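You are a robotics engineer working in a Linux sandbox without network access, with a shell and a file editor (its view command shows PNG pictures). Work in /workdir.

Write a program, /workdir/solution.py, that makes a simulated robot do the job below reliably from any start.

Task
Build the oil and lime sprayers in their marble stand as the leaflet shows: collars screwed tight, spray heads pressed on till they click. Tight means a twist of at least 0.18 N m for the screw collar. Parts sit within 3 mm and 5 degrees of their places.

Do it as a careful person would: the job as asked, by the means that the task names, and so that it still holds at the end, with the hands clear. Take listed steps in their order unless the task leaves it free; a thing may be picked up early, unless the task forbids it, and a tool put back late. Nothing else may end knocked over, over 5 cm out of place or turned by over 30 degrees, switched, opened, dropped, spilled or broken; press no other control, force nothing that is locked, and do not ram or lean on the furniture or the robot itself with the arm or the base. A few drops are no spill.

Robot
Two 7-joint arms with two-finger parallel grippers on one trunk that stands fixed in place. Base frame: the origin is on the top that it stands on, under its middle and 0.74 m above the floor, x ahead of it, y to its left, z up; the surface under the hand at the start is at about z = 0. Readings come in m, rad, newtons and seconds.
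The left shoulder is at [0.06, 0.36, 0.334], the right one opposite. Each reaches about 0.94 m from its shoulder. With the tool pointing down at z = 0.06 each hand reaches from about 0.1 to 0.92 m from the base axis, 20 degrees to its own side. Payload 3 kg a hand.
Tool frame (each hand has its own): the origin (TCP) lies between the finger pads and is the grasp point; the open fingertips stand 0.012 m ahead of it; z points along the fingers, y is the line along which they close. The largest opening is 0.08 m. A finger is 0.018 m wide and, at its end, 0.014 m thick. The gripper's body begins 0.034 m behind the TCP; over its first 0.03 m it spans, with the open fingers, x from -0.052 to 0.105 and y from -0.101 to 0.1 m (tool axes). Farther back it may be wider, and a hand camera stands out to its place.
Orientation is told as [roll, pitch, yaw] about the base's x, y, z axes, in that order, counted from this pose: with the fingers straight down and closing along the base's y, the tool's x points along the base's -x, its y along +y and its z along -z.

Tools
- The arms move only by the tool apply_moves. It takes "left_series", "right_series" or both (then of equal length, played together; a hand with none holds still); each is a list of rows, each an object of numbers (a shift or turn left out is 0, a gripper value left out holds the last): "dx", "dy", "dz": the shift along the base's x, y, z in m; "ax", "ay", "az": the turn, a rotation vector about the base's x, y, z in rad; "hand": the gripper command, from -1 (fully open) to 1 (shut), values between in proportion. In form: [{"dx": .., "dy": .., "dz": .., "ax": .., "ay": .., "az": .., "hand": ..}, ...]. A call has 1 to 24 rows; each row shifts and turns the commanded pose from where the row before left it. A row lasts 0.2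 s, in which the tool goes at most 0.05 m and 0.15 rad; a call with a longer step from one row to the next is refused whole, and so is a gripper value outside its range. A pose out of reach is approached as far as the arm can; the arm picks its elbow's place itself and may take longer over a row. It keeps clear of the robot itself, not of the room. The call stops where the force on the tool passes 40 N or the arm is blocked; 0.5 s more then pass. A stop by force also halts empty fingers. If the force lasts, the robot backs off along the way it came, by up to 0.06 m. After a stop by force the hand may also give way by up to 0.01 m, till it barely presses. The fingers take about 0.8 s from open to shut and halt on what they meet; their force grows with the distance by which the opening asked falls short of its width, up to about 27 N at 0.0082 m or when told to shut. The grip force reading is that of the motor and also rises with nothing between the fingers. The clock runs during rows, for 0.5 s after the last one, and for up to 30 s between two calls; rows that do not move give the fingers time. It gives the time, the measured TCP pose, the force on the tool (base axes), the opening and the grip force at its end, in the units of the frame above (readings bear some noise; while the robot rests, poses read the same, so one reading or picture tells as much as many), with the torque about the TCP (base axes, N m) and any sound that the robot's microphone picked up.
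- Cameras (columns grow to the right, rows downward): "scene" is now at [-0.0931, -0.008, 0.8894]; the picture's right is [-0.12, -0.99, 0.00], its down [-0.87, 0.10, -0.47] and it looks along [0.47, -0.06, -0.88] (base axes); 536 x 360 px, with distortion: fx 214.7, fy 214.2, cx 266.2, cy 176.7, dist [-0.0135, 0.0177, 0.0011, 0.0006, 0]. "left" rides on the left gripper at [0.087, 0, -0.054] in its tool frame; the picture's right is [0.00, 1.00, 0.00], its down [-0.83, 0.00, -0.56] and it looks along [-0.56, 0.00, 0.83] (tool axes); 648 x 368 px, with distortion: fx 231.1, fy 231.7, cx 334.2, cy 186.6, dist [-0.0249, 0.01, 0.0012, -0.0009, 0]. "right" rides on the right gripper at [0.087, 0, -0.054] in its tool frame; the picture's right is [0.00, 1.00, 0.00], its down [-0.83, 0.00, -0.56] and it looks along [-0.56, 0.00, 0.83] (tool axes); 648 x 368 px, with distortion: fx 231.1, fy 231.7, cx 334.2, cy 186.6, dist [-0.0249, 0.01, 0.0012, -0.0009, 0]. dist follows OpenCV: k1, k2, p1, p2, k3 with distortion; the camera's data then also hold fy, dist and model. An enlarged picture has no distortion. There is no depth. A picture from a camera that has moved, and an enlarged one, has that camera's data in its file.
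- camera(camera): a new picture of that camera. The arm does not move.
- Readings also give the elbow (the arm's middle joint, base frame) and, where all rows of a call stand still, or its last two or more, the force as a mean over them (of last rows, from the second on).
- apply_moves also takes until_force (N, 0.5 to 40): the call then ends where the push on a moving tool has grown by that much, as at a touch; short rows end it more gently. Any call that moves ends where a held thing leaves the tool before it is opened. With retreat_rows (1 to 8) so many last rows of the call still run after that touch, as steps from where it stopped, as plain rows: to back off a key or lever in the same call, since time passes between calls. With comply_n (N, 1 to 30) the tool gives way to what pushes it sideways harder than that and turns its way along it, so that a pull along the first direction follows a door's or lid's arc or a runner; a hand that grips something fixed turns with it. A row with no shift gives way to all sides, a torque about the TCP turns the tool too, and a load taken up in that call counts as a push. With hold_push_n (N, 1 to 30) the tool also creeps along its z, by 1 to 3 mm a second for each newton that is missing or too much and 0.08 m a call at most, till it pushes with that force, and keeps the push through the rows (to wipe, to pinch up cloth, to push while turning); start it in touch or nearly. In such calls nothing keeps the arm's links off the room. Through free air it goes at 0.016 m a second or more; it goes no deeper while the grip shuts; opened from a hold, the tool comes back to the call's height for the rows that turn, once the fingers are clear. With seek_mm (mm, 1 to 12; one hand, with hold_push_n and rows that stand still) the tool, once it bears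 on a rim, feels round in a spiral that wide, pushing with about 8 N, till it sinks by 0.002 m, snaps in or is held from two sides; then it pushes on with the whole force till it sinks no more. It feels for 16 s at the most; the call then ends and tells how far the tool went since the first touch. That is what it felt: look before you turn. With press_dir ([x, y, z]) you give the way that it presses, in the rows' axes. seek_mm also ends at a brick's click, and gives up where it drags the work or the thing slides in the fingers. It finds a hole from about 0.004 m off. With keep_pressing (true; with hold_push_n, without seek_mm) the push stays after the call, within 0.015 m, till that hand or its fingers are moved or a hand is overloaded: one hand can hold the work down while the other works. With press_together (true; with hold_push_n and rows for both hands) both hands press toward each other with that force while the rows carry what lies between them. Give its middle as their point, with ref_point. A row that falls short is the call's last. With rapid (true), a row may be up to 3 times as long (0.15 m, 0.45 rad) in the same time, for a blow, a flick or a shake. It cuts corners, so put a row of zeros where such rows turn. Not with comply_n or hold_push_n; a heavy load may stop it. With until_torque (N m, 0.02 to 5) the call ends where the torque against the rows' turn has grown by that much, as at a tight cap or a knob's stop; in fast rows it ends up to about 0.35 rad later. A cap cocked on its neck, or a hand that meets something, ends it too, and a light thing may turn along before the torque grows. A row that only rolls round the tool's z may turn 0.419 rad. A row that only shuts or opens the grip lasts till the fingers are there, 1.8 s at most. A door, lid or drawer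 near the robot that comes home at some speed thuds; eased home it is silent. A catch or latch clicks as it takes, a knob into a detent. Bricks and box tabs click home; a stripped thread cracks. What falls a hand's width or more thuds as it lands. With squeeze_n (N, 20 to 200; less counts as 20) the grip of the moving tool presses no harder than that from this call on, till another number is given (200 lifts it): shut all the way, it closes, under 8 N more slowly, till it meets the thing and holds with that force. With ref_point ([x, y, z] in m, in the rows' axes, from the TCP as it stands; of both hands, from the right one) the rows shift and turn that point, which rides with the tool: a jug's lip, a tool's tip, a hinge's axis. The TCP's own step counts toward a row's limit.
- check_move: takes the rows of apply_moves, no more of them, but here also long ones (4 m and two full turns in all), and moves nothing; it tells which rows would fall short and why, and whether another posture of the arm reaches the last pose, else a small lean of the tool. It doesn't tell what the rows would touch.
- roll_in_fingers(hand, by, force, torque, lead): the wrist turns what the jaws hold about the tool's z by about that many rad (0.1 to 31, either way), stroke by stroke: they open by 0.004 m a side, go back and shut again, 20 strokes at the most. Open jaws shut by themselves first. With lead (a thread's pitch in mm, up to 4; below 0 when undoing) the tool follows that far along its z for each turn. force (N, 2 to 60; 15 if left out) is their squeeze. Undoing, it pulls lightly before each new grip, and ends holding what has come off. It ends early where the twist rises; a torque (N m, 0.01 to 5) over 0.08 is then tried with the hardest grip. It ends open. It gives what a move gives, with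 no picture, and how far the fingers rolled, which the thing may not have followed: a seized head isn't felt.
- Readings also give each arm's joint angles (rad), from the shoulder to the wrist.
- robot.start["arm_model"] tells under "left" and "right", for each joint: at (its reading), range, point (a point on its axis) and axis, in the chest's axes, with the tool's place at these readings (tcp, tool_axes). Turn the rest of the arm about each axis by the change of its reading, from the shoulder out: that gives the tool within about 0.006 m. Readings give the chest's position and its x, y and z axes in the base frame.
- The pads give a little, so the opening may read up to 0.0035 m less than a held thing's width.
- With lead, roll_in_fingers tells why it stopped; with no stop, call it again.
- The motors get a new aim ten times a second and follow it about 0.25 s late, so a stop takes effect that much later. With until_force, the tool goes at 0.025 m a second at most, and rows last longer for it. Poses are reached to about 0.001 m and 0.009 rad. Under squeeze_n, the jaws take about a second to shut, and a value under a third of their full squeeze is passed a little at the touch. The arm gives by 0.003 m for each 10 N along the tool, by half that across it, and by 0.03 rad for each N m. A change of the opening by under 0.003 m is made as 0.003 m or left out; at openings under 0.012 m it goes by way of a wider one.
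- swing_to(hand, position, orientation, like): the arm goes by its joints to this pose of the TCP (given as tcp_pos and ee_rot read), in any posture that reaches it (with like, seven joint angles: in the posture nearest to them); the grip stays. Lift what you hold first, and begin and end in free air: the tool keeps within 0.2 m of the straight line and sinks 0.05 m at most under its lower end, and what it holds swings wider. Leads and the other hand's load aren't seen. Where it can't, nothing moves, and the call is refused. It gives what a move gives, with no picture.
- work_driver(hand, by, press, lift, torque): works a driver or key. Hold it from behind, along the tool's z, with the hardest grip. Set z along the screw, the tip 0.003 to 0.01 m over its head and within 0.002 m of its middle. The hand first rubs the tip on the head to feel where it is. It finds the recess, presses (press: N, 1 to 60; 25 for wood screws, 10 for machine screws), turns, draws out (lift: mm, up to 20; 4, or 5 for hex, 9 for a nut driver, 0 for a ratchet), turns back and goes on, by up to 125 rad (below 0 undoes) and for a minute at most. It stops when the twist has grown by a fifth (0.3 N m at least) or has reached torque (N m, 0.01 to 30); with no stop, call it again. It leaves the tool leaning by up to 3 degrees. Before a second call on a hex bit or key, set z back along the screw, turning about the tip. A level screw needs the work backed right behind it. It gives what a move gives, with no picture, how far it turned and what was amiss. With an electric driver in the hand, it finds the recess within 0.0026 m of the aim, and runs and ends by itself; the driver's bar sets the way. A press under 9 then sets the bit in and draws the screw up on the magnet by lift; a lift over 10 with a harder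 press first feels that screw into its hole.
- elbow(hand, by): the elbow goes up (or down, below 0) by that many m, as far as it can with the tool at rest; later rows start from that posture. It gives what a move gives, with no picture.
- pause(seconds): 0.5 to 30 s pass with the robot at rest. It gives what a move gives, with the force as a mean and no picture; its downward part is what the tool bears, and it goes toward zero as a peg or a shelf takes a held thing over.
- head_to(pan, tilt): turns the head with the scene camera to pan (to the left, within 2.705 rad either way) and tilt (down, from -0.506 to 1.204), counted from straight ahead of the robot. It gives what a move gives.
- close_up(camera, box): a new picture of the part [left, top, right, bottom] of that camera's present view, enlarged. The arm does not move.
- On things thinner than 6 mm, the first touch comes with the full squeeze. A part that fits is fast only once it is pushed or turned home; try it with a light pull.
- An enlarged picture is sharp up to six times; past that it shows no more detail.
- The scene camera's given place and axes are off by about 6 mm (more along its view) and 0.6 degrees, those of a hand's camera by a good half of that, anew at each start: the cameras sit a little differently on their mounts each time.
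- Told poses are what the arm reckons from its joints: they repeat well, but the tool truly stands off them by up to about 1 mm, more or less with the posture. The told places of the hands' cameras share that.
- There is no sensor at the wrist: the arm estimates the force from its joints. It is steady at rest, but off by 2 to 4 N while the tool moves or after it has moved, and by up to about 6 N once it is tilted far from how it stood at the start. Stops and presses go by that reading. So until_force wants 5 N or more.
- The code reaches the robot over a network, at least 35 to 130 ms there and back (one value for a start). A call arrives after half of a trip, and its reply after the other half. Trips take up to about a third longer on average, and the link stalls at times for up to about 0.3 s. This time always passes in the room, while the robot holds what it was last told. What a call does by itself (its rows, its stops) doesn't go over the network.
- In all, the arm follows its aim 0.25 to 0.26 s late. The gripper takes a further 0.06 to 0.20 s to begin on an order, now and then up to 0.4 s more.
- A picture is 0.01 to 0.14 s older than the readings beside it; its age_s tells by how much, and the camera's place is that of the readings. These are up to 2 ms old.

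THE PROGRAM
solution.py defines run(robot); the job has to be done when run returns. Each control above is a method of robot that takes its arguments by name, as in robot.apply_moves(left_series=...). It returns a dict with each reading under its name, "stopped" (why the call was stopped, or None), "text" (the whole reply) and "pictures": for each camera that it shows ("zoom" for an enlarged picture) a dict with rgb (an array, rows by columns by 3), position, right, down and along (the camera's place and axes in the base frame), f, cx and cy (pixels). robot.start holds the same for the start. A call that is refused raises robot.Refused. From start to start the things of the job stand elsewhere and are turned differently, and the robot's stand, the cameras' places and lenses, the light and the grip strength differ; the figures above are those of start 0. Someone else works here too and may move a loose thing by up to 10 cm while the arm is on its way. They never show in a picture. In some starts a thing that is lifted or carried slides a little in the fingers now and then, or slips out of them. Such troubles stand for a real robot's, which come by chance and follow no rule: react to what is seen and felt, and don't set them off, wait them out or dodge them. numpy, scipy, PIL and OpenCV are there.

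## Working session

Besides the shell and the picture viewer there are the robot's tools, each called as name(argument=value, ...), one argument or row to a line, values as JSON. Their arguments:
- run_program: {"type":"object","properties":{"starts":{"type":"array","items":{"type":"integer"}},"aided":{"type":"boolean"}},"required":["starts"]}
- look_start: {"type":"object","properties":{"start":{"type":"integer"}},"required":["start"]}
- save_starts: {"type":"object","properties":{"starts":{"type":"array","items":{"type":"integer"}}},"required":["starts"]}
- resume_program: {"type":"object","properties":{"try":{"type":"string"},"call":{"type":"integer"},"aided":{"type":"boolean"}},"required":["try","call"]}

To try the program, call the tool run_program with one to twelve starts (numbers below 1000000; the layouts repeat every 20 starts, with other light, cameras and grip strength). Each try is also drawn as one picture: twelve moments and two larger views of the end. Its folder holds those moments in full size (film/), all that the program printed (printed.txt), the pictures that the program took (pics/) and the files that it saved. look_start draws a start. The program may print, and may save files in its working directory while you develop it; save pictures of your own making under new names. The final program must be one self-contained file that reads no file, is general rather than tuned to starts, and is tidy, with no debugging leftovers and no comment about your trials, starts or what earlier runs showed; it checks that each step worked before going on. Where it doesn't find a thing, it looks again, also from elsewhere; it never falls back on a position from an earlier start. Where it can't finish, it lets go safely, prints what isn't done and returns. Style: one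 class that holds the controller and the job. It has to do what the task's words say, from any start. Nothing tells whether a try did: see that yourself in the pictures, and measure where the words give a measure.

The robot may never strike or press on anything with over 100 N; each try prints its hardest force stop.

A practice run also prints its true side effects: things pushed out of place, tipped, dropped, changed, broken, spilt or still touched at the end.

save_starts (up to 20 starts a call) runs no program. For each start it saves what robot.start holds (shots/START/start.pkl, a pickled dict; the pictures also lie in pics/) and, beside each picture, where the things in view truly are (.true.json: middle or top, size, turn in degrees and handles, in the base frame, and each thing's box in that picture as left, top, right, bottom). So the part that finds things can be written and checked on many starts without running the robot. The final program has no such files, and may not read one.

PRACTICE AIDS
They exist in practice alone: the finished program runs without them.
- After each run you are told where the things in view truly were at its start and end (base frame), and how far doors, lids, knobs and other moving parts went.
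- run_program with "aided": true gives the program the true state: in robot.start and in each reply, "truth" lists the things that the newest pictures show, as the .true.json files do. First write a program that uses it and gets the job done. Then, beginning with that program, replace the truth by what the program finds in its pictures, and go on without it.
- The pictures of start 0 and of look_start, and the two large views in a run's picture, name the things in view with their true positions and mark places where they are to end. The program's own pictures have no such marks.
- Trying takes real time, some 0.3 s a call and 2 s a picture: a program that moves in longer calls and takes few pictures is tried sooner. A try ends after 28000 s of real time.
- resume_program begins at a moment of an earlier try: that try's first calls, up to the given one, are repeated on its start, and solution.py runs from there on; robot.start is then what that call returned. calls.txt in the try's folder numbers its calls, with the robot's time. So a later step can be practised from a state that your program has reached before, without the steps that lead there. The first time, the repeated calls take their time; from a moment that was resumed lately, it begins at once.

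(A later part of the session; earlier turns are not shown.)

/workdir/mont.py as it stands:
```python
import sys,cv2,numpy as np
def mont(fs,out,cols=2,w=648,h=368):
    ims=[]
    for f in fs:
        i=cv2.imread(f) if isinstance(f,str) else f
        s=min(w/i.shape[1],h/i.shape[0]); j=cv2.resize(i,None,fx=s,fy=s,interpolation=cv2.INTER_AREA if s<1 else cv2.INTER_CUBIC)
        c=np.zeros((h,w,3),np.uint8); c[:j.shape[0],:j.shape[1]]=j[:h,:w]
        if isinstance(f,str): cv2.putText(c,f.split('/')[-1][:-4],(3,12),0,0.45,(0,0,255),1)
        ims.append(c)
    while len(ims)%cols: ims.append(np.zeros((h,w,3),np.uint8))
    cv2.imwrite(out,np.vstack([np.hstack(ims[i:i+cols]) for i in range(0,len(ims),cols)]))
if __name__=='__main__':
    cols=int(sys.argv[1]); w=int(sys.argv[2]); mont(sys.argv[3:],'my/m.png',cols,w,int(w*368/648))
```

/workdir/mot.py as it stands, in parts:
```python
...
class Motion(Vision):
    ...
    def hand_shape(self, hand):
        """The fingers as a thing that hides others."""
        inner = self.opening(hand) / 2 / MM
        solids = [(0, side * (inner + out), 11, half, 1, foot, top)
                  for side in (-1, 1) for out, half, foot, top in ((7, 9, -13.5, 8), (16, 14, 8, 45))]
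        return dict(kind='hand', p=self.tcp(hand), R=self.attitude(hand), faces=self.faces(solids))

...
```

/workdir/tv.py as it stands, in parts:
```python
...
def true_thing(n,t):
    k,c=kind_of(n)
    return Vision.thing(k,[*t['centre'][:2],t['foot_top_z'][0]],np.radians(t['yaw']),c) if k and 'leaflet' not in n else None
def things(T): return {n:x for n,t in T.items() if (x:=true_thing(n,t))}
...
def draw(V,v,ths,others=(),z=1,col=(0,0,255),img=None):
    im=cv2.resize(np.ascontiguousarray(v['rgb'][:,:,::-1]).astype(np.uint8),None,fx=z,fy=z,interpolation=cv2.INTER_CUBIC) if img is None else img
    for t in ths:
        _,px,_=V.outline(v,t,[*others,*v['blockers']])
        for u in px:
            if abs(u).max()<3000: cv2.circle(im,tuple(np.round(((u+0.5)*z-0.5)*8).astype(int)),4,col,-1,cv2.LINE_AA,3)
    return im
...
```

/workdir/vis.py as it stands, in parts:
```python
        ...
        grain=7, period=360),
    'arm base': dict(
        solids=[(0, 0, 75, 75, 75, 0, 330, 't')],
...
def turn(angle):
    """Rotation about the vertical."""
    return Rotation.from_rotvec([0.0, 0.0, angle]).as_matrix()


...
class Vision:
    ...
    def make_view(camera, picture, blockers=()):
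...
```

```bash
cd /workdir; grep -v " look [0-9]" runs/022_start21/log.txt | cut -c1-190 | awk 'NR<=75 || NR>75 && $0 !~ /upd (tray|holder)/' | head -230
```

```text
   7.6  upd leaflet/- at [667.5  27.5   0. ] 100deg m0.90
   7.6  upd leaflet/- at [667.5  27.5   0. ] 100deg m0.90
   7.6   upd stand/- at [283.2 -30.    0. ] -14deg m0.71 ERR [-4.8  5.   0. ] 0.1
   7.6   upd holder/- at [ 353.2 -194.7    4. ] -87deg m0.61
   7.6   upd bottle/y at [360.  272.7   4. ] -0deg m0.48 ERR [-5.   2.7  0. ] -0.1
   7.6   upd bottle/g at [359.4 183.5   4. ] 0deg m0.61 ERR [-5.6  3.5  0. ] 0.4
   7.6   upd tray/- at [ 311.1 -195.6    0. ] -87deg m0.73
   7.6   upd tray/- at [323.4 228.1   0. ] -90deg m0.54
   7.6   upd collar/y at [ 265.7 -238.4    4. ] 0deg m0.95 ERR [-4.3  7.6  0. ] 
   7.6   upd collar/g at [ 261.9 -159.4    4. ] 0deg m0.94 ERR [-4.1  7.6  0. ] 
   7.6   upd head/y at [272.5 188.8   4. ] 0deg m0.69 ERR [-4.5  3.8  0. ] 90.0
   7.6   upd head/g at [272. 268.   4.] 0deg m0.61 ERR [-5.  3.  0.] 90.0
   7.6  search None 
  37.0   upd stand/- at [288.4 -36.1   0. ] -14deg m0.80 ERR [ 0.4 -1.1  0. ] -0.3
  37.0  calibrate [ 5.1 -6.1  0. ] mount [-0.5  1.6  2.2] [-0.1  0.2  0.4]
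  60.5   upd stand/- at [288.  -36.3   0. ] -14deg m0.79 ERR [-0.  -1.3  0. ] -0.3
  60.5  calibrate [-0.4 -0.3  0. ] mount [ 2.3 -2.3 -3. ] [-0.1 -0.4 -0.1]
  60.5 survey None 
  60.5 ==== bottle yellow
  60.5  plan ('right', np.float64(1.569681050917474), np.float64(2.7755575615628914e-17)) 
  65.0   upd bottle/y at [365.4 268.8   4. ] 0deg m0.63 ERR [ 0.4 -1.2  0. ] 0.3
  65.0   upd tray/- at [326.9 221.5   0. ] -90deg m0.67 ERR [ 1.9 -3.5  0. ] -0.3
  65.0   NOT LOCATED bottle/g at [364.5 177.4   4. ] 0deg m0.61 ERR [-0.5 -2.6  0. ] 0.4 (0.11, 3.141592653589793)
  65.0   upd head/y at [277.  183.7   4. ] 0deg m0.79 ERR [-0.  -1.3  0. ] 90.0
  65.0   upd head/g at [277.4 264.    4. ] 0deg m0.82 ERR [ 0.4 -1.   0. ] 90.0
  65.0  look_round True 
  65.0  plan ('right', np.float64(0.0060743592606054), np.float64(2.7755575615628914e-17)) 
  70.3  upd bottle/y at [365.2 269.3   4. ] 0deg m0.82 ERR [ 0.2 -0.7  0. ] 0.0
  78.9 grasp ('right', np.float64(2.7755575615628914e-17))  held [  0.1   0.5 -76.2] w 43.8
  80.5  msg apply_moves ['stopped in row 5 (right hand): the held thing left the tool; the commanded pose is now the measured one'] F [-0.2 -0.4  0. ]
  80.5  SHORT right [365.5 268.9 246. ] [364.8 268.8 146.8] () -0.00
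  80.5  !! check_grip False bottle/y at [364.8 269.3  70.6] 0deg m0.82 ERR [-0.2 -0.7 66.6] 0.0 held [  0.1   0.5 -76.2] w 0.0
  80.5 !! carry False 
  82.6  !! check_grip False bottle/y at [364.8 269.2 170.2] 0deg m0.82 ERR [ -0.2  -0.8 166.2] 0.0 held [  0.1   0.5 -76.2] w 0.0
  82.6 !! carry False 
  82.6  !! check_grip False bottle/y at [364.8 269.2 170.2] 0deg m0.82 ERR [ -0.2  -0.8 166.2] 0.0 held [  0.1   0.5 -76.2] w 0.0
  82.6 !! carry False 
  90.1  upd bottle/y at [366.2 265.5   4. ] -3deg m0.54 ERR [-0.8 -3.5  0. ] 1.1
  90.1 search None 
  90.1  plan ('right', np.float64(1.5210146972243692), np.float64(2.7755575615628914e-17)) 
  95.8   upd bottle/y at [367.1 267.8   4. ] -4deg m0.63 ERR [ 0.1 -1.2  0. ] 0.4
  95.8   upd tray/- at [327.  221.6   0. ] -90deg m0.64 ERR [ 2.  -3.4  0. ] -0.2
  95.8   NOT LOCATED bottle/g at [364.5 177.4   4. ] 0deg m0.61 ERR [-0.5 -2.6  0. ] 0.4 (0.11, 3.141592653589793)
  95.8   upd head/y at [277.1 184.1   4. ] 0deg m0.82 ERR [ 0.1 -0.9  0. ] 90.0
  95.8   upd head/g at [277.5 264.1   4. ] 0deg m0.80 ERR [ 0.5 -0.9  0. ] 90.0
  95.8  look_round True 
  95.8  plan ('right', np.float64(1.5079312253644237), np.float64(2.7755575615628914e-17)) 
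  98.5  upd bottle/y at [367. 268.   4.] -4deg m0.69 ERR [-0. -1.  0.] 0.2
 105.2 grasp ('right', np.float64(2.7755575615628914e-17))  held [  0.5  -0.4 -76.1] w 43.8
 108.2  check_grip True bottle/y at [368.  268.6 168.7] -4deg m0.69 ERR [ 1.  -0.4 -0.3] 0.4 TILT 1 held [  1.1  -0.3 -77.2] w 43.8
 112.3  upd stand/- at [285.3 -35.5   0. ] -14deg m0.60 ERR [-2.7 -0.5  0. ] -0.2
 112.3  check_grip True bottle/y at [253.4 -27.3 168.9] -104deg m0.69 ERR [ 0.4 -0.3 -0.1] -0.3 held [  1.4  -0.4 -76.6] w 43.8
 112.3 carry True 
 112.3  target [ 0.2 -0. ] 
 119.3  msg apply_moves ["stopped in row 4 (right hand): the force on the tool changed by as much as was asked; the commanded pose now lies on the row's line, as far along as the tool got"] 
 123.7  msg apply_moves ['the right tool went since the first touch: [0.0019, -0.0022, -0.0203]', 'stopped in row 3 (right hand): it sank and bears again, or is held from two sides; the comm
 123.7 insert True foot [251.2 -27.2   8. ]
 127.8  NOT LOCATED stand/- at [285.3 -35.5   0. ] -14deg m0.60 ERR [-2.7 -0.5  0. ] -0.2 (0.012, 0.25)
 127.8  upd bottle/y at [251.1 -27.1   8.4] -104deg m0.77 ERR [ 0.1 -1.1  0.4] -0.1
 127.8 inspect True bottle/y at [251.1 -27.1   8.4] -104deg m0.77 ERR [ 0.1 -1.1  0.4] -0.1
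 127.8 ==== bottle green
 127.8  plan ('right', np.float64(3.1492351040096445), np.float64(3.141592653589793)) 
 136.3   upd bottle/g at [365.7 179.1   4. ] -0deg m0.81 ERR [ 0.7 -0.9  0. ] -0.0
 136.3   upd tray/- at [325.9 222.    0. ] -90deg m0.65 ERR [ 0.9 -3.   0. ] -0.2
 136.3   upd head/y at [277.4 184.2   4. ] 0deg m0.67 ERR [ 0.4 -0.8  0. ] 90.0
 136.3   upd head/g at [277.8 264.4   4. ] 0deg m0.76 ERR [ 0.8 -0.6  0. ] 90.0
 136.3  look_round True 
 136.3  plan ('right', np.float64(3.1408582111876915), np.float64(3.141592653589793)) 
 138.7  upd bottle/g at [365.7 179.1   4. ] -0deg m0.83 ERR [ 0.7 -0.9  0. ] -0.1
 147.3 grasp ('right', np.float64(3.141592653589793))  held [ -0.1  -0.9 -76. ] w 43.8
 150.3  check_grip True bottle/g at [365.1 178.7 168.5] -1deg m0.83 ERR [ 0.1 -0.3 -0.5] -0.6 TILT 1 held [  0.6   0.2 -76.9] w 43.8
 153.2  upd stand/- at [290.7 -36.9   0. ] -14deg m0.68 ERR [ 2.7 -1.9  0. ] -0.3
 153.2  check_grip True bottle/g at [320.5 -44.8 169.1] -14deg m0.83 ERR [-0.5  0.2 -0.9] -0.0 held [  0.7  -0.3 -76.8] w 43.8
 153.2 carry True 
 153.2  target [ 0.3 -0. ] 
 160.2  msg apply_moves ["stopped in row 3 (right hand): the force on the tool changed by as much as was asked; the commanded pose now lies on the row's line, as far along as the tool got"] 
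 164.5  msg apply_moves ['the right tool went since the first touch: [-0.0028, 0.0004, -0.0204]', 'stopped in row 3 (right hand): it sank and bears again, or is held from two sides; the comm
 164.5 insert True foot [323.2 -44.8   7.3]
 168.6  NOT LOCATED stand/- at [290.7 -36.9   0. ] -14deg m0.68 ERR [ 2.7 -1.9  0. ] -0.3 (0.012, 0.25)
 168.6  upd bottle/g at [323.7 -45.8   8.2] -15deg m0.79 ERR [ 0.7 -0.8  0.2] -0.1
 168.6 inspect True bottle/g at [323.7 -45.8   8.2] -15deg m0.79 ERR [ 0.7 -0.8  0.2] -0.1
 168.6 ==== pump yellow
 168.6  plan ('right', np.float64(0.08726646259971638), np.float64(-8.326672684688674e-17)) 
 175.6   upd stand/- at [288.  -35.9   0. ] -14deg m0.64 ERR [-0.  -0.9  0. ] -0.2
 175.6   upd collar/y at [ 270.3 -247.1    4. ] 0deg m0.95 ERR [ 0.3 -1.1  0. ] 
 175.6   upd collar/g at [ 266.7 -167.3    4. ] 0deg m0.88 ERR [ 0.7 -0.3  0. ] 
 175.6  look_round True 
 175.6  plan ('right', np.float64(0.0798160165724453), np.float64(-1.942890293094024e-16)) 
 178.1  upd pump/y at [ 357. -167.   13.] -0deg m0.69 ERR [-0. -1. -0.] 
 185.3 grasp ('right', np.float64(-1.942890293094024e-16))  held [  -0.1    0.5 -109. ] w 12.0
 188.1  check_grip True pump/y at [ 355.8 -166.7  172. ] -0deg m0.69 ERR [-0.2  0.3  1. ]  held [  -0.6   -0.1 -108.4] w 12.0
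 190.7  upd stand/- at [288.6 -36.5   0. ] -14deg m0.83 ERR [ 0.6 -1.5  0. ] -0.3
 190.7  check_grip True pump/y at [251.  -26.7 171.9] -19deg m0.69 ERR [-1.   0.3  0.9]  held [  -0.2    0.1 -108. ] w 12.0
 190.7 carry True 
 190.7  target [ 0.3 -0. ] 
 198.7  msg apply_moves ["stopped in row 21 (right hand): the force on the tool changed by as much as was asked; the commanded pose now lies on the row's line, as far along as the tool got"]
 198.7 insert True foot [252.4 -26.6  19.1]
 202.8  upd stand/- at [288.5 -36.5   0. ] -14deg m0.79 ERR [ 0.5 -1.5  0. ] -0.3
 202.8  upd pump/y at [252.2 -26.9  17.3] -19deg m0.60 ERR [ 1.2  0.1 -0.7] 
 202.8 inspect True pump/y at [252.2 -26.9  17.3] -19deg m0.60 ERR [ 1.2  0.1 -0.7] 
 202.8 ==== pump green
 208.7  plan ('left', np.float64(-3.0617766370173474), np.float64(-3.141592653589793)) 
 216.2   upd collar/y at [ 271.6 -246.6    4. ] 0deg m0.92 ERR [ 1.6 -0.6  0. ] 
 216.2   upd collar/g at [ 268.2 -167.1    4. ] 0deg m0.91 ERR [ 2.2 -0.1  0. ] 
 216.2  look_round True 
 216.2  plan ('left', np.float64(-3.063299327852916), np.float64(-3.141592653589793)) 
 218.6  upd pump/g at [ 360.5 -238.6   13. ] -1deg m0.66 ERR [ 0.5 -0.6 -0. ] 
 222.8 grasp ('left', np.float64(-3.141592653589793))  held [  -0.7    0.8 -109.6] w 12.0
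 225.6  check_grip True pump/g at [ 361.3 -239.   171.1] -1deg m0.66 ERR [1.3 0.  1.1]  held [  -0.9    0.8 -108.9] w 12.0
 228.4  upd stand/- at [292.6 -37.2   0. ] -14deg m0.65 ERR [ 4.6 -2.2  0. ] -0.3
 228.4  check_grip True pump/g at [325.5 -46.5 171. ] -19deg m0.66 ERR [ 1.5 -0.5  1. ]  held [  -1.4    0.4 -109.2] w 12.0
 228.4 carry True 
 228.4  target [ 0.3 -0. ] 
 235.5  msg apply_moves ["stopped in row 21 (left hand): the force on the tool changed by as much as was asked; the commanded pose now lies on the row's line, as far along as the tool got"] 
 235.5 insert True foot [328.7 -47.3  18.9]
 239.7  upd stand/- at [288.4 -35.9   0. ] -14deg m0.81 ERR [ 0.4 -0.9  0. ] -0.3
 239.7  upd pump/g at [323.3 -45.8  17.5] -19deg m0.63 ERR [ 0.3 -0.8 -0.5] 
 239.7 inspect True pump/g at [323.3 -45.8  17.5] -19deg m0.63 ERR [ 0.3 -0.8 -0.5] 
 239.7 ==== collar yellow
 239.7  plan ('left', np.float64(-0.43633231299858277), np.float64(3.0531133177191805e-16)) 
 247.5   upd collar/y at [ 270.9 -247.     4. ] 0deg m0.94 ERR [ 0.9 -1.   0. ] 
 247.5   upd collar/g at [ 267.4 -167.     4. ] 0deg m0.94 ERR [ 1.4 -0.   0. ] 
 247.5  look_round True 
 247.5  plan ('left', np.float64(-0.5235987755982983), np.float64(3.0531133177191805e-16)) 
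 250.8  upd collar/y at [ 270.9 -246.9    4. ] 0deg m0.97 ERR [ 0.9 -0.9  0. ] 
 254.7 grasp ('left', np.float64(3.0531133177191805e-16))  held [ -0.4   0.  -14.1] w 33.1
 257.7  check_grip True collar/y at [ 270.7 -246.3  170.7] 0deg m0.97 ERR [ 0.7 -0.3  0.7]  TILT 1 held [ -0.8  -0.2 -14.1] w 33.1
 260.6  upd stand/- at [288.7 -36.2   0. ] -14deg m0.81 ERR [ 0.7 -1.2  0. ] -0.3
 260.6  check_grip True collar/y at [251.3 -27.3 170.5] 16deg m0.97 ERR [ 0.3 -0.3  0.5]  held [ -0.8  -0.5 -13.8] w 33.1
 260.6 carry True 
 261.8   upd pump/y at [252.5 -26.8  17.3] -19deg m0.67 ERR [ 1.5  0.2 -0.7] 
 261.8  target [ 0.3 -0. ] 
 266.2  msg apply_moves ["stopped in row 8 (left hand): the force on the tool changed by as much as was asked; the commanded pose now lies on the row's line, as far along as the tool got"] F
 266.2 insert True foot [252.2 -27.  110.4]
 344.5  msg roll_in_fingers ['fingers rolled: 19.059', 'strokes: 8', 'stopped: the twist at the wrist rose to the torque asked for'] F [0.  1.  0.5]
 344.5 screw True foot [253.  -26.2 100.1]
 348.6  NOT LOCATED stand/- at [288.7 -36.2   0. ] -14deg m0.81 ERR [ 0.7 -1.2  0. ] -0.3 (0.012, 0.25)
 348.6  upd collar/y at [252.  -26.8 100.1] -138deg m0.80 ERR [ 0.  -0.8 -0.9] 
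 348.6 inspect True collar/y at [252.  -26.8 100.1] -138deg m0.80 ERR [ 0.  -0.8 -0.9] 
 348.6 ==== collar green
 348.6  plan ('left', np.float64(-0.6108652381980155), np.float64(-3.1415926535897927)) 
 354.9   upd collar/g at [ 267.  -166.8    4. ] 0deg m0.95 ERR [1.  0.2 0. ] 
 354.9   upd stand/- at [288.7 -35.5   0. ] -14deg m0.70 ERR [ 0.7 -0.5  0. ] -0.5
 354.9  look_round True 
 354.9  plan ('left', np.float64(-0.6108652381980155), np.float64(-3.1415926535897927)) 
 358.2  upd collar/g at [ 267.3 -167.     4. ] 0deg m0.96 ERR [1.3 0.  0. ] 
 362.4 grasp ('left', np.float64(-3.1415926535897927))  held [ -0.1   0.1 -15. ] w 32.8
 365.4  check_grip True collar/g at [ 266.7 -167.6  169.8] 0deg m0.96 ERR [ 0.7 -0.6  0.8]  held [ -0.4  -0.5 -14.7] w 32.8
 370.9  upd stand/- at [288.5 -36.    0. ] -15deg m0.81 ERR [ 0.5 -1.   0. ] -0.6
 370.9  check_grip True collar/g at [325.8 -45.2 168.8] -159deg m0.96 ERR [ 0.8 -0.2 -0.2]  held [ -1.4  -0.1 -15.3] w 32.6
 370.9 carry True 
 375.0   upd pump/g at [323.5 -45.8  17.5] -20deg m0.63 ERR [ 0.5 -0.8 -0.5] 
 375.0  target [ 0.3 -0. ] 
 379.1  msg apply_moves ["stopped in row 8 (left hand): the force on the tool changed by as much as was asked; the commanded pose now lies on the row's line, as far along as the tool got"] F
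 396.3  msg apply_moves ['the left tool went since the first touch: [-0.0001, -0.0004, -0.0056]'] F [3.  2.7 6.9]
 396.3 insert True foot [324.1 -46.9 108.5]
 465.0  msg roll_in_fingers ['fingers rolled: 17.279', 'strokes: 7'] F [ 0.3  1.  -0.5]
 491.2  msg roll_in_fingers ['fingers rolled: 1.536', 'strokes: 3', 'stopped: the twist at the wrist rose to the torque asked for'] F [ 0.3  0.2 -0.4]
 491.2 screw True foot [324.8 -44.2 104.4]
 494.9  NOT LOCATED stand/- at [288.5 -36.    0. ] -15deg m0.81 ERR [ 0.5 -0.   0. ] 0.4 (0.012, 0.25)
 494.9  upd collar/g at [324.3 -45.2 100.5] -122deg m0.84 ERR [ 1.3 -0.2 -0.5] 
 494.9 inspect True collar/g at [324.3 -45.2 100.5] -122deg m0.84 ERR [ 1.3 -0.2 -0.5] 
 494.9 ==== head yellow
 502.3  plan ('right', np.float64(0.7853981633974483), np.float64(0.7853981633974483)) 
 507.4   upd head/y at [277.8 184.2   4. ] 0deg m0.76 ERR [ 0.8 -0.8  0. ] 90.0
 507.4   upd head/g at [277.8 264.    4. ] 0deg m0.65 ERR [ 0.8 -1.   0. ] 90.0
 507.4  look_round True 
 508.7   upd head/y at [277.4 184.3   4. ] 0deg m0.77 ERR [ 0.4 -0.7  0. ] 90.0
 508.7  read_nozzle True head/y at [277.4 184.3   4. ] -90deg m0.77 ERR [ 0.4 -0.7  0. ] 0.5
 508.7  plan ('right', np.float64(0.7068583470577035), np.float64(2.2689280275926285)) 
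 513.1  upd head/y at [277.  184.1   4. ] -90deg m0.75 ERR [-0.  -0.9  0. ] 0.5
 519.5 grasp ('right', np.float64(2.2689280275926285))  held [ -0.1  -0.1 -14.4] w 18.2
 522.5  check_grip True head/y at [277.2 183.8 171.9] -91deg m0.75 ERR [ 0.2 -1.2  0.9] -0.5 held [ -0.5  -0.3 -14. ] w 18.2
 525.8  upd stand/- at [287.8 -36.5   0. ] -15deg m0.68 ERR [-0.2 -0.5  0. ] 0.5
 525.8  check_grip True head/y at [253.1 -27.7 168.2] -16deg m0.75 ERR [ 0.1 -1.7  0.2] -0.4 held [ -1.   -0.1 -16.1] w 17.9
 525.8 carry True 
 527.0   upd pump/y at [251.3 -26.3  17.3] -19deg m0.65 ERR [-0.7 -0.3 -0.7] 
 527.0  target [ 0.3 -0. ] 
 529.6  msg apply_moves ["stopped in row 4 (right hand): the force on the tool changed by as much as was asked; the commanded pose now lies on the row's line, as far along as the tool got"] 
 529.6 insert True foot [251.7 -26.4 131.7]
 533.2  msg apply_moves ['heard: snap', "stopped in row 9 (right hand): the force on the tool changed by as much as was asked; the commanded pose now lies on the row's line, as far along as 
 533.2 press True foot [252.  -25.6 131. ]
 537.5  upd stand/- at [287.8 -36.4   0. ] -14deg m0.68 ERR [-0.2 -0.4  0. ] 0.5
 537.5  upd head/y at [252.9 -26.9 130.3] -14deg m0.80 ERR [-0.1 -0.9  0.3] 0.5
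 538.8   NOT LOCATED head/y at [252.9 -26.9 130.3] -14deg m0.80 ERR [-0.1 -0.9  0.3] 0.5 (0.008,)
 538.8  !! read_nozzle False head/y at [252.9 -26.9 130.3] -14deg m0.80 ERR [-0.1 -0.9  0.3] 0.5
 538.8 !! inspect False head/y at [252.9 -26.9 130.3] -14deg m0.80 ERR [-0.1 -0.9  0.3] 0.5
 538.8  plan ('right', np.float64(1.3178238546718524), np.float64(1.5707963267948966)) 
 542.4   upd stand/- at [287.8 -36.6   0. ] -15deg m0.65 ERR [-0.2 -0.6  0. ] 0.5
 542.4  look_round True 
 543.7   NOT LOCATED head/y at [252.9 -27.1 130.3] -15deg m0.80 ERR [-0.1 -1.1  0.3] 0.5 (0.008,)
 543.7  !! read_nozzle False head/y at [252.9 -27.1 130.3] -15deg m0.80 ERR [-0.1 -1.1  0.3] 0.5
 543.7  plan ('right', np.float64(1.317296892765491), np.float64(1.5707963267948966)) 
 545.9   upd stand/- at [287.9 -36.6   0. ] -14deg m0.64 ERR [-0.1 -0.6  0. ] 0.5
 545.9  look_round True 
 547.2   NOT LOCATED head/y at [253.  -27.1 130.3] -15deg m0.80 ERR [-0.  -1.1  0.3] 0.5 (0.008,)
 547.2  !! read_nozzle False head/y at [253.  -27.1 130.3] -15deg m0.80 ERR [-0.  -1.1  0.3] 0.5
 547.2  plan ('right', np.float64(1.317651315786403), np.float64(1.5707963267948963)) 
 549.5   upd stand/- at [288.2 -36.6   0. ] -15deg m0.66 ERR [ 0.2 -0.6  0. ] 0.4
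 549.5  look_round True 
 550.8   NOT LOCATED head/y at [253.3 -27.  130.3] -15deg m0.80 ERR [ 0.3 -1.   0.3] 0.4 (0.008,)
 550.8  !! read_nozzle False head/y at [253.3 -27.  130.3] -15deg m0.80 ERR [ 0.3 -1.   0.3] 0.4
 550.8  plan ('right', np.float64(1.3164988407334763), np.float64(1.5707963267948963)) 
 553.0   upd stand/- at [287.9 -36.7   0. ] -14deg m0.64 ERR [-0.1 -0.7  0. ] 0.5
 553.0  look_round True 
 554.3   NOT LOCATED head/y at [253.  -27.1 130.3] -14deg m0.80 ERR [-0.  -1.1  0.3] 0.5 (0.008,)
 554.3  !! read_nozzle False head/y at [253.  -27.1 130.3] -14deg m0.80 ERR [-0.  -1.1  0.3] 0.5
 554.3  plan ('right', np.float64(1.3179099101799787), np.float64(1.5707963267948966)) 
 556.5   upd stand/- at [288.  -36.7   0. ] -15deg m0.63 ERR [ 0.  -0.7  0. ] 0.5
 556.5  look_round True 
 557.8   NOT LOCATED head/y at [253.1 -27.2 130.3] -15deg m0.80 ERR [ 0.1 -1.2  0.3] 0.5 (0.008,)
 557.8  !! read_nozzle False head/y at [253.1 -27.2 130.3] -15deg m0.80 ERR [ 0.1 -1.2  0.3] 0.5
 557.8  plan ('right', np.float64(1.3170586657788854), np.float64(1.5707963267948963)) 
 560.0   upd stand/- at [287.9 -36.5   0. ] -15deg m0.65 ERR [-0.1 -0.5  0. ] 0.5
 560.0  look_round True 
 561.3   NOT LOCATED head/y at [253.  -26.9 130.3] -15deg m0.80 ERR [ 0.  -0.9  0.3] 0.5 (0.008,)
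 561.3  !! read_nozzle False head/y at [253.  -26.9 130.3] -15deg m0.80 ERR [ 0.  -0.9  0.3] 0.5
 561.3  plan ('right', np.float64(1.3173848672507862), np.float64(1.5707963267948966)) 
 563.5   upd stand/- at [288.  -36.6   0. ] -14deg m0.62 ERR [ 0.  -0.6  0. ] 0.5
 563.5  look_round True 
 564.8   NOT LOCATED head/y at [253.1 -27.1 130.3] -14deg m0.80 ERR [ 0.1 -1.1  0.3] 0.5 (0.008,)
 564.8  !! read_nozzle False head/y at [253.1 -27.1 130.3] -14deg m0.80 ERR [ 0.1 -1.1  0.3] 0.5
 564.8  plan ('right', np.float64(1.318016209767554), np.float64(1.5707963267948963)) 
 567.0   upd stand/- at [287.9 -36.7   0. ] -15deg m0.63 ERR [-0.1 -0.7  0. ] 0.5
 567.0  look_round True 
 568.3   NOT LOCATED head/y at [253.  -27.1 130.3] -15deg m0.80 ERR [ 0.  -1.1  0.3] 0.5 (0.008,)
 568.3  !! read_nozzle False head/y at [253.  -27.1 130.3] -15deg m0.80 ERR [ 0.  -1.1  0.3] 0.5
```

```bash
cd /workdir; cat > wv.py <<'E'
"""offline: load w*.pkl -> (controller with world, view, target); CLI: montage with overlays"""
import glob,sys,pickle,importlib,types,os,time
import numpy as np,cv2
from mont import mont
from tv import draw
import job
from job import *
np.set_printoptions(precision=1,suppress=True,linewidth=200)
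_J=job.J(types.SimpleNamespace(start={}))
def load(f):
    d=pickle.load(open(f,'rb')); J=job.J.__new__(job.J); J.shapes=_J.shapes; J.mounts=d['mounts']; J.now=d['st']; J.world=d['world']; J.held=None; J.working=d['camera']; J.truth=d['truth']
    for t in J.world: t['on']=None if t['onidx'] is None else J.world[t['onidx']]
    J.leaflet,J.stand,J.holder=J.world[2:5]; J.trays=J.world[5:7]; J.parts={(t['kind'],t['colour']):t for t in J.world[7:]}
    v=J.make_view(d['camera'],dict(d['pic'],rgb=cv2.imdecode(d['png'],1)),[J.hand_shape(d['camera'])] if d['camera']!='scene' else [])
    return J,v,next((t for t in J.world if t['target']),None)
def true(J,t):
    nm={'bottle':{'yellow':'oil','green':'lime'}.get(t['colour']),'head':t['colour']}.get(t['kind'],'')
    c=[u for u in J.truth if u['name'].endswith(t['kind']) and nm in u['name']]
    if not c: return None
    u=min(c,key=lambda u:np.linalg.norm(np.subtract(u['centre'][:2],t['p'][:2])))
    return dict(t,p=np.array([*u['centre'][:2],u['foot_top_z'][0]]),R=turn(np.radians(u['yaw'])),tilt=u['tilt'])
def show(f,z=1,plain=False):
    J,v,t=load(f); im=draw(J,v,[],z=z)
    if not plain:
        for u in J.world:
            if u['match'] and u['kind']!='arm base': draw(J,v,[u],[o for o in J.world if o['match'] and o is not u],z=z,img=im,col=(255,0,0) if u is t else (0,0,255))
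    cv2.putText(im,f.split('/')[-2][4:]+' '+f.split('/')[-1][:-4],(3,14),0,0.5,(255,0,255),1); return im
if __name__=='__main__':
    cols=int(sys.argv[1]); w=int(sys.argv[2]); d=glob.glob('runs/'+sys.argv[3]+'*')[0]
    fs=[glob.glob(f'{d}/w{int(n):03d}_*')[0] for n in sys.argv[4:]]
    mont([show(f,w/648,os.environ.get('PLAIN')) for f in fs],'my/m.png',cols,w,int(w*372/648))
E
ls runs/022_start21 | grep -E "carry|check_grip|target|inspect" | tr '\n' ' '
```

```text
w018_check_gripC_bottle.pkl w019_carry_bottle.pkl w020_check_gripC_bottle.pkl w021_inspect_bottle.pkl w022_inspectC_bottle.pkl w025_check_gripC_bottle.pkl w026_carry_bottle.pkl w027_check_gripC_bottle.pkl w028_inspect_bottle.pkl w029_inspectC_bottle.pkl w032_check_gripC_pump.pkl w033_carry_pump.pkl w034_check_gripC_pump.pkl w035_inspect_pump.pkl w036_inspectC_pump.pkl w039_check_gripC_pump.pkl w040_carry_pump.pkl w041_check_gripC_pump.pkl w042_inspect_pump.pkl w043_inspectC_pump.pkl w046_check_gripC_collar.pkl w047_carry_collar.pkl w048_check_gripC_collar.pkl w049_target_collar.pkl w050_inspect_collar.pkl w051_inspectC_collar.pkl w054_check_gripC_collar.pkl w055_carry_collar.pkl w056_check_gripC_collar.pkl w057_target_collar.pkl w058_inspect_collar.pkl w059_inspectC_collar.pkl w063_check_gripC_head.pkl w064_carry_head.pkl w065_check_gripC_head.pkl w066_target_head.pkl w067_inspect_head.pkl w068_inspectC_head.pkl 
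```

```bash
cd /workdir; python3 wv.py 3 600 022 19 26 40 20 54 56 57 65 66
```

```text
(no output)
```

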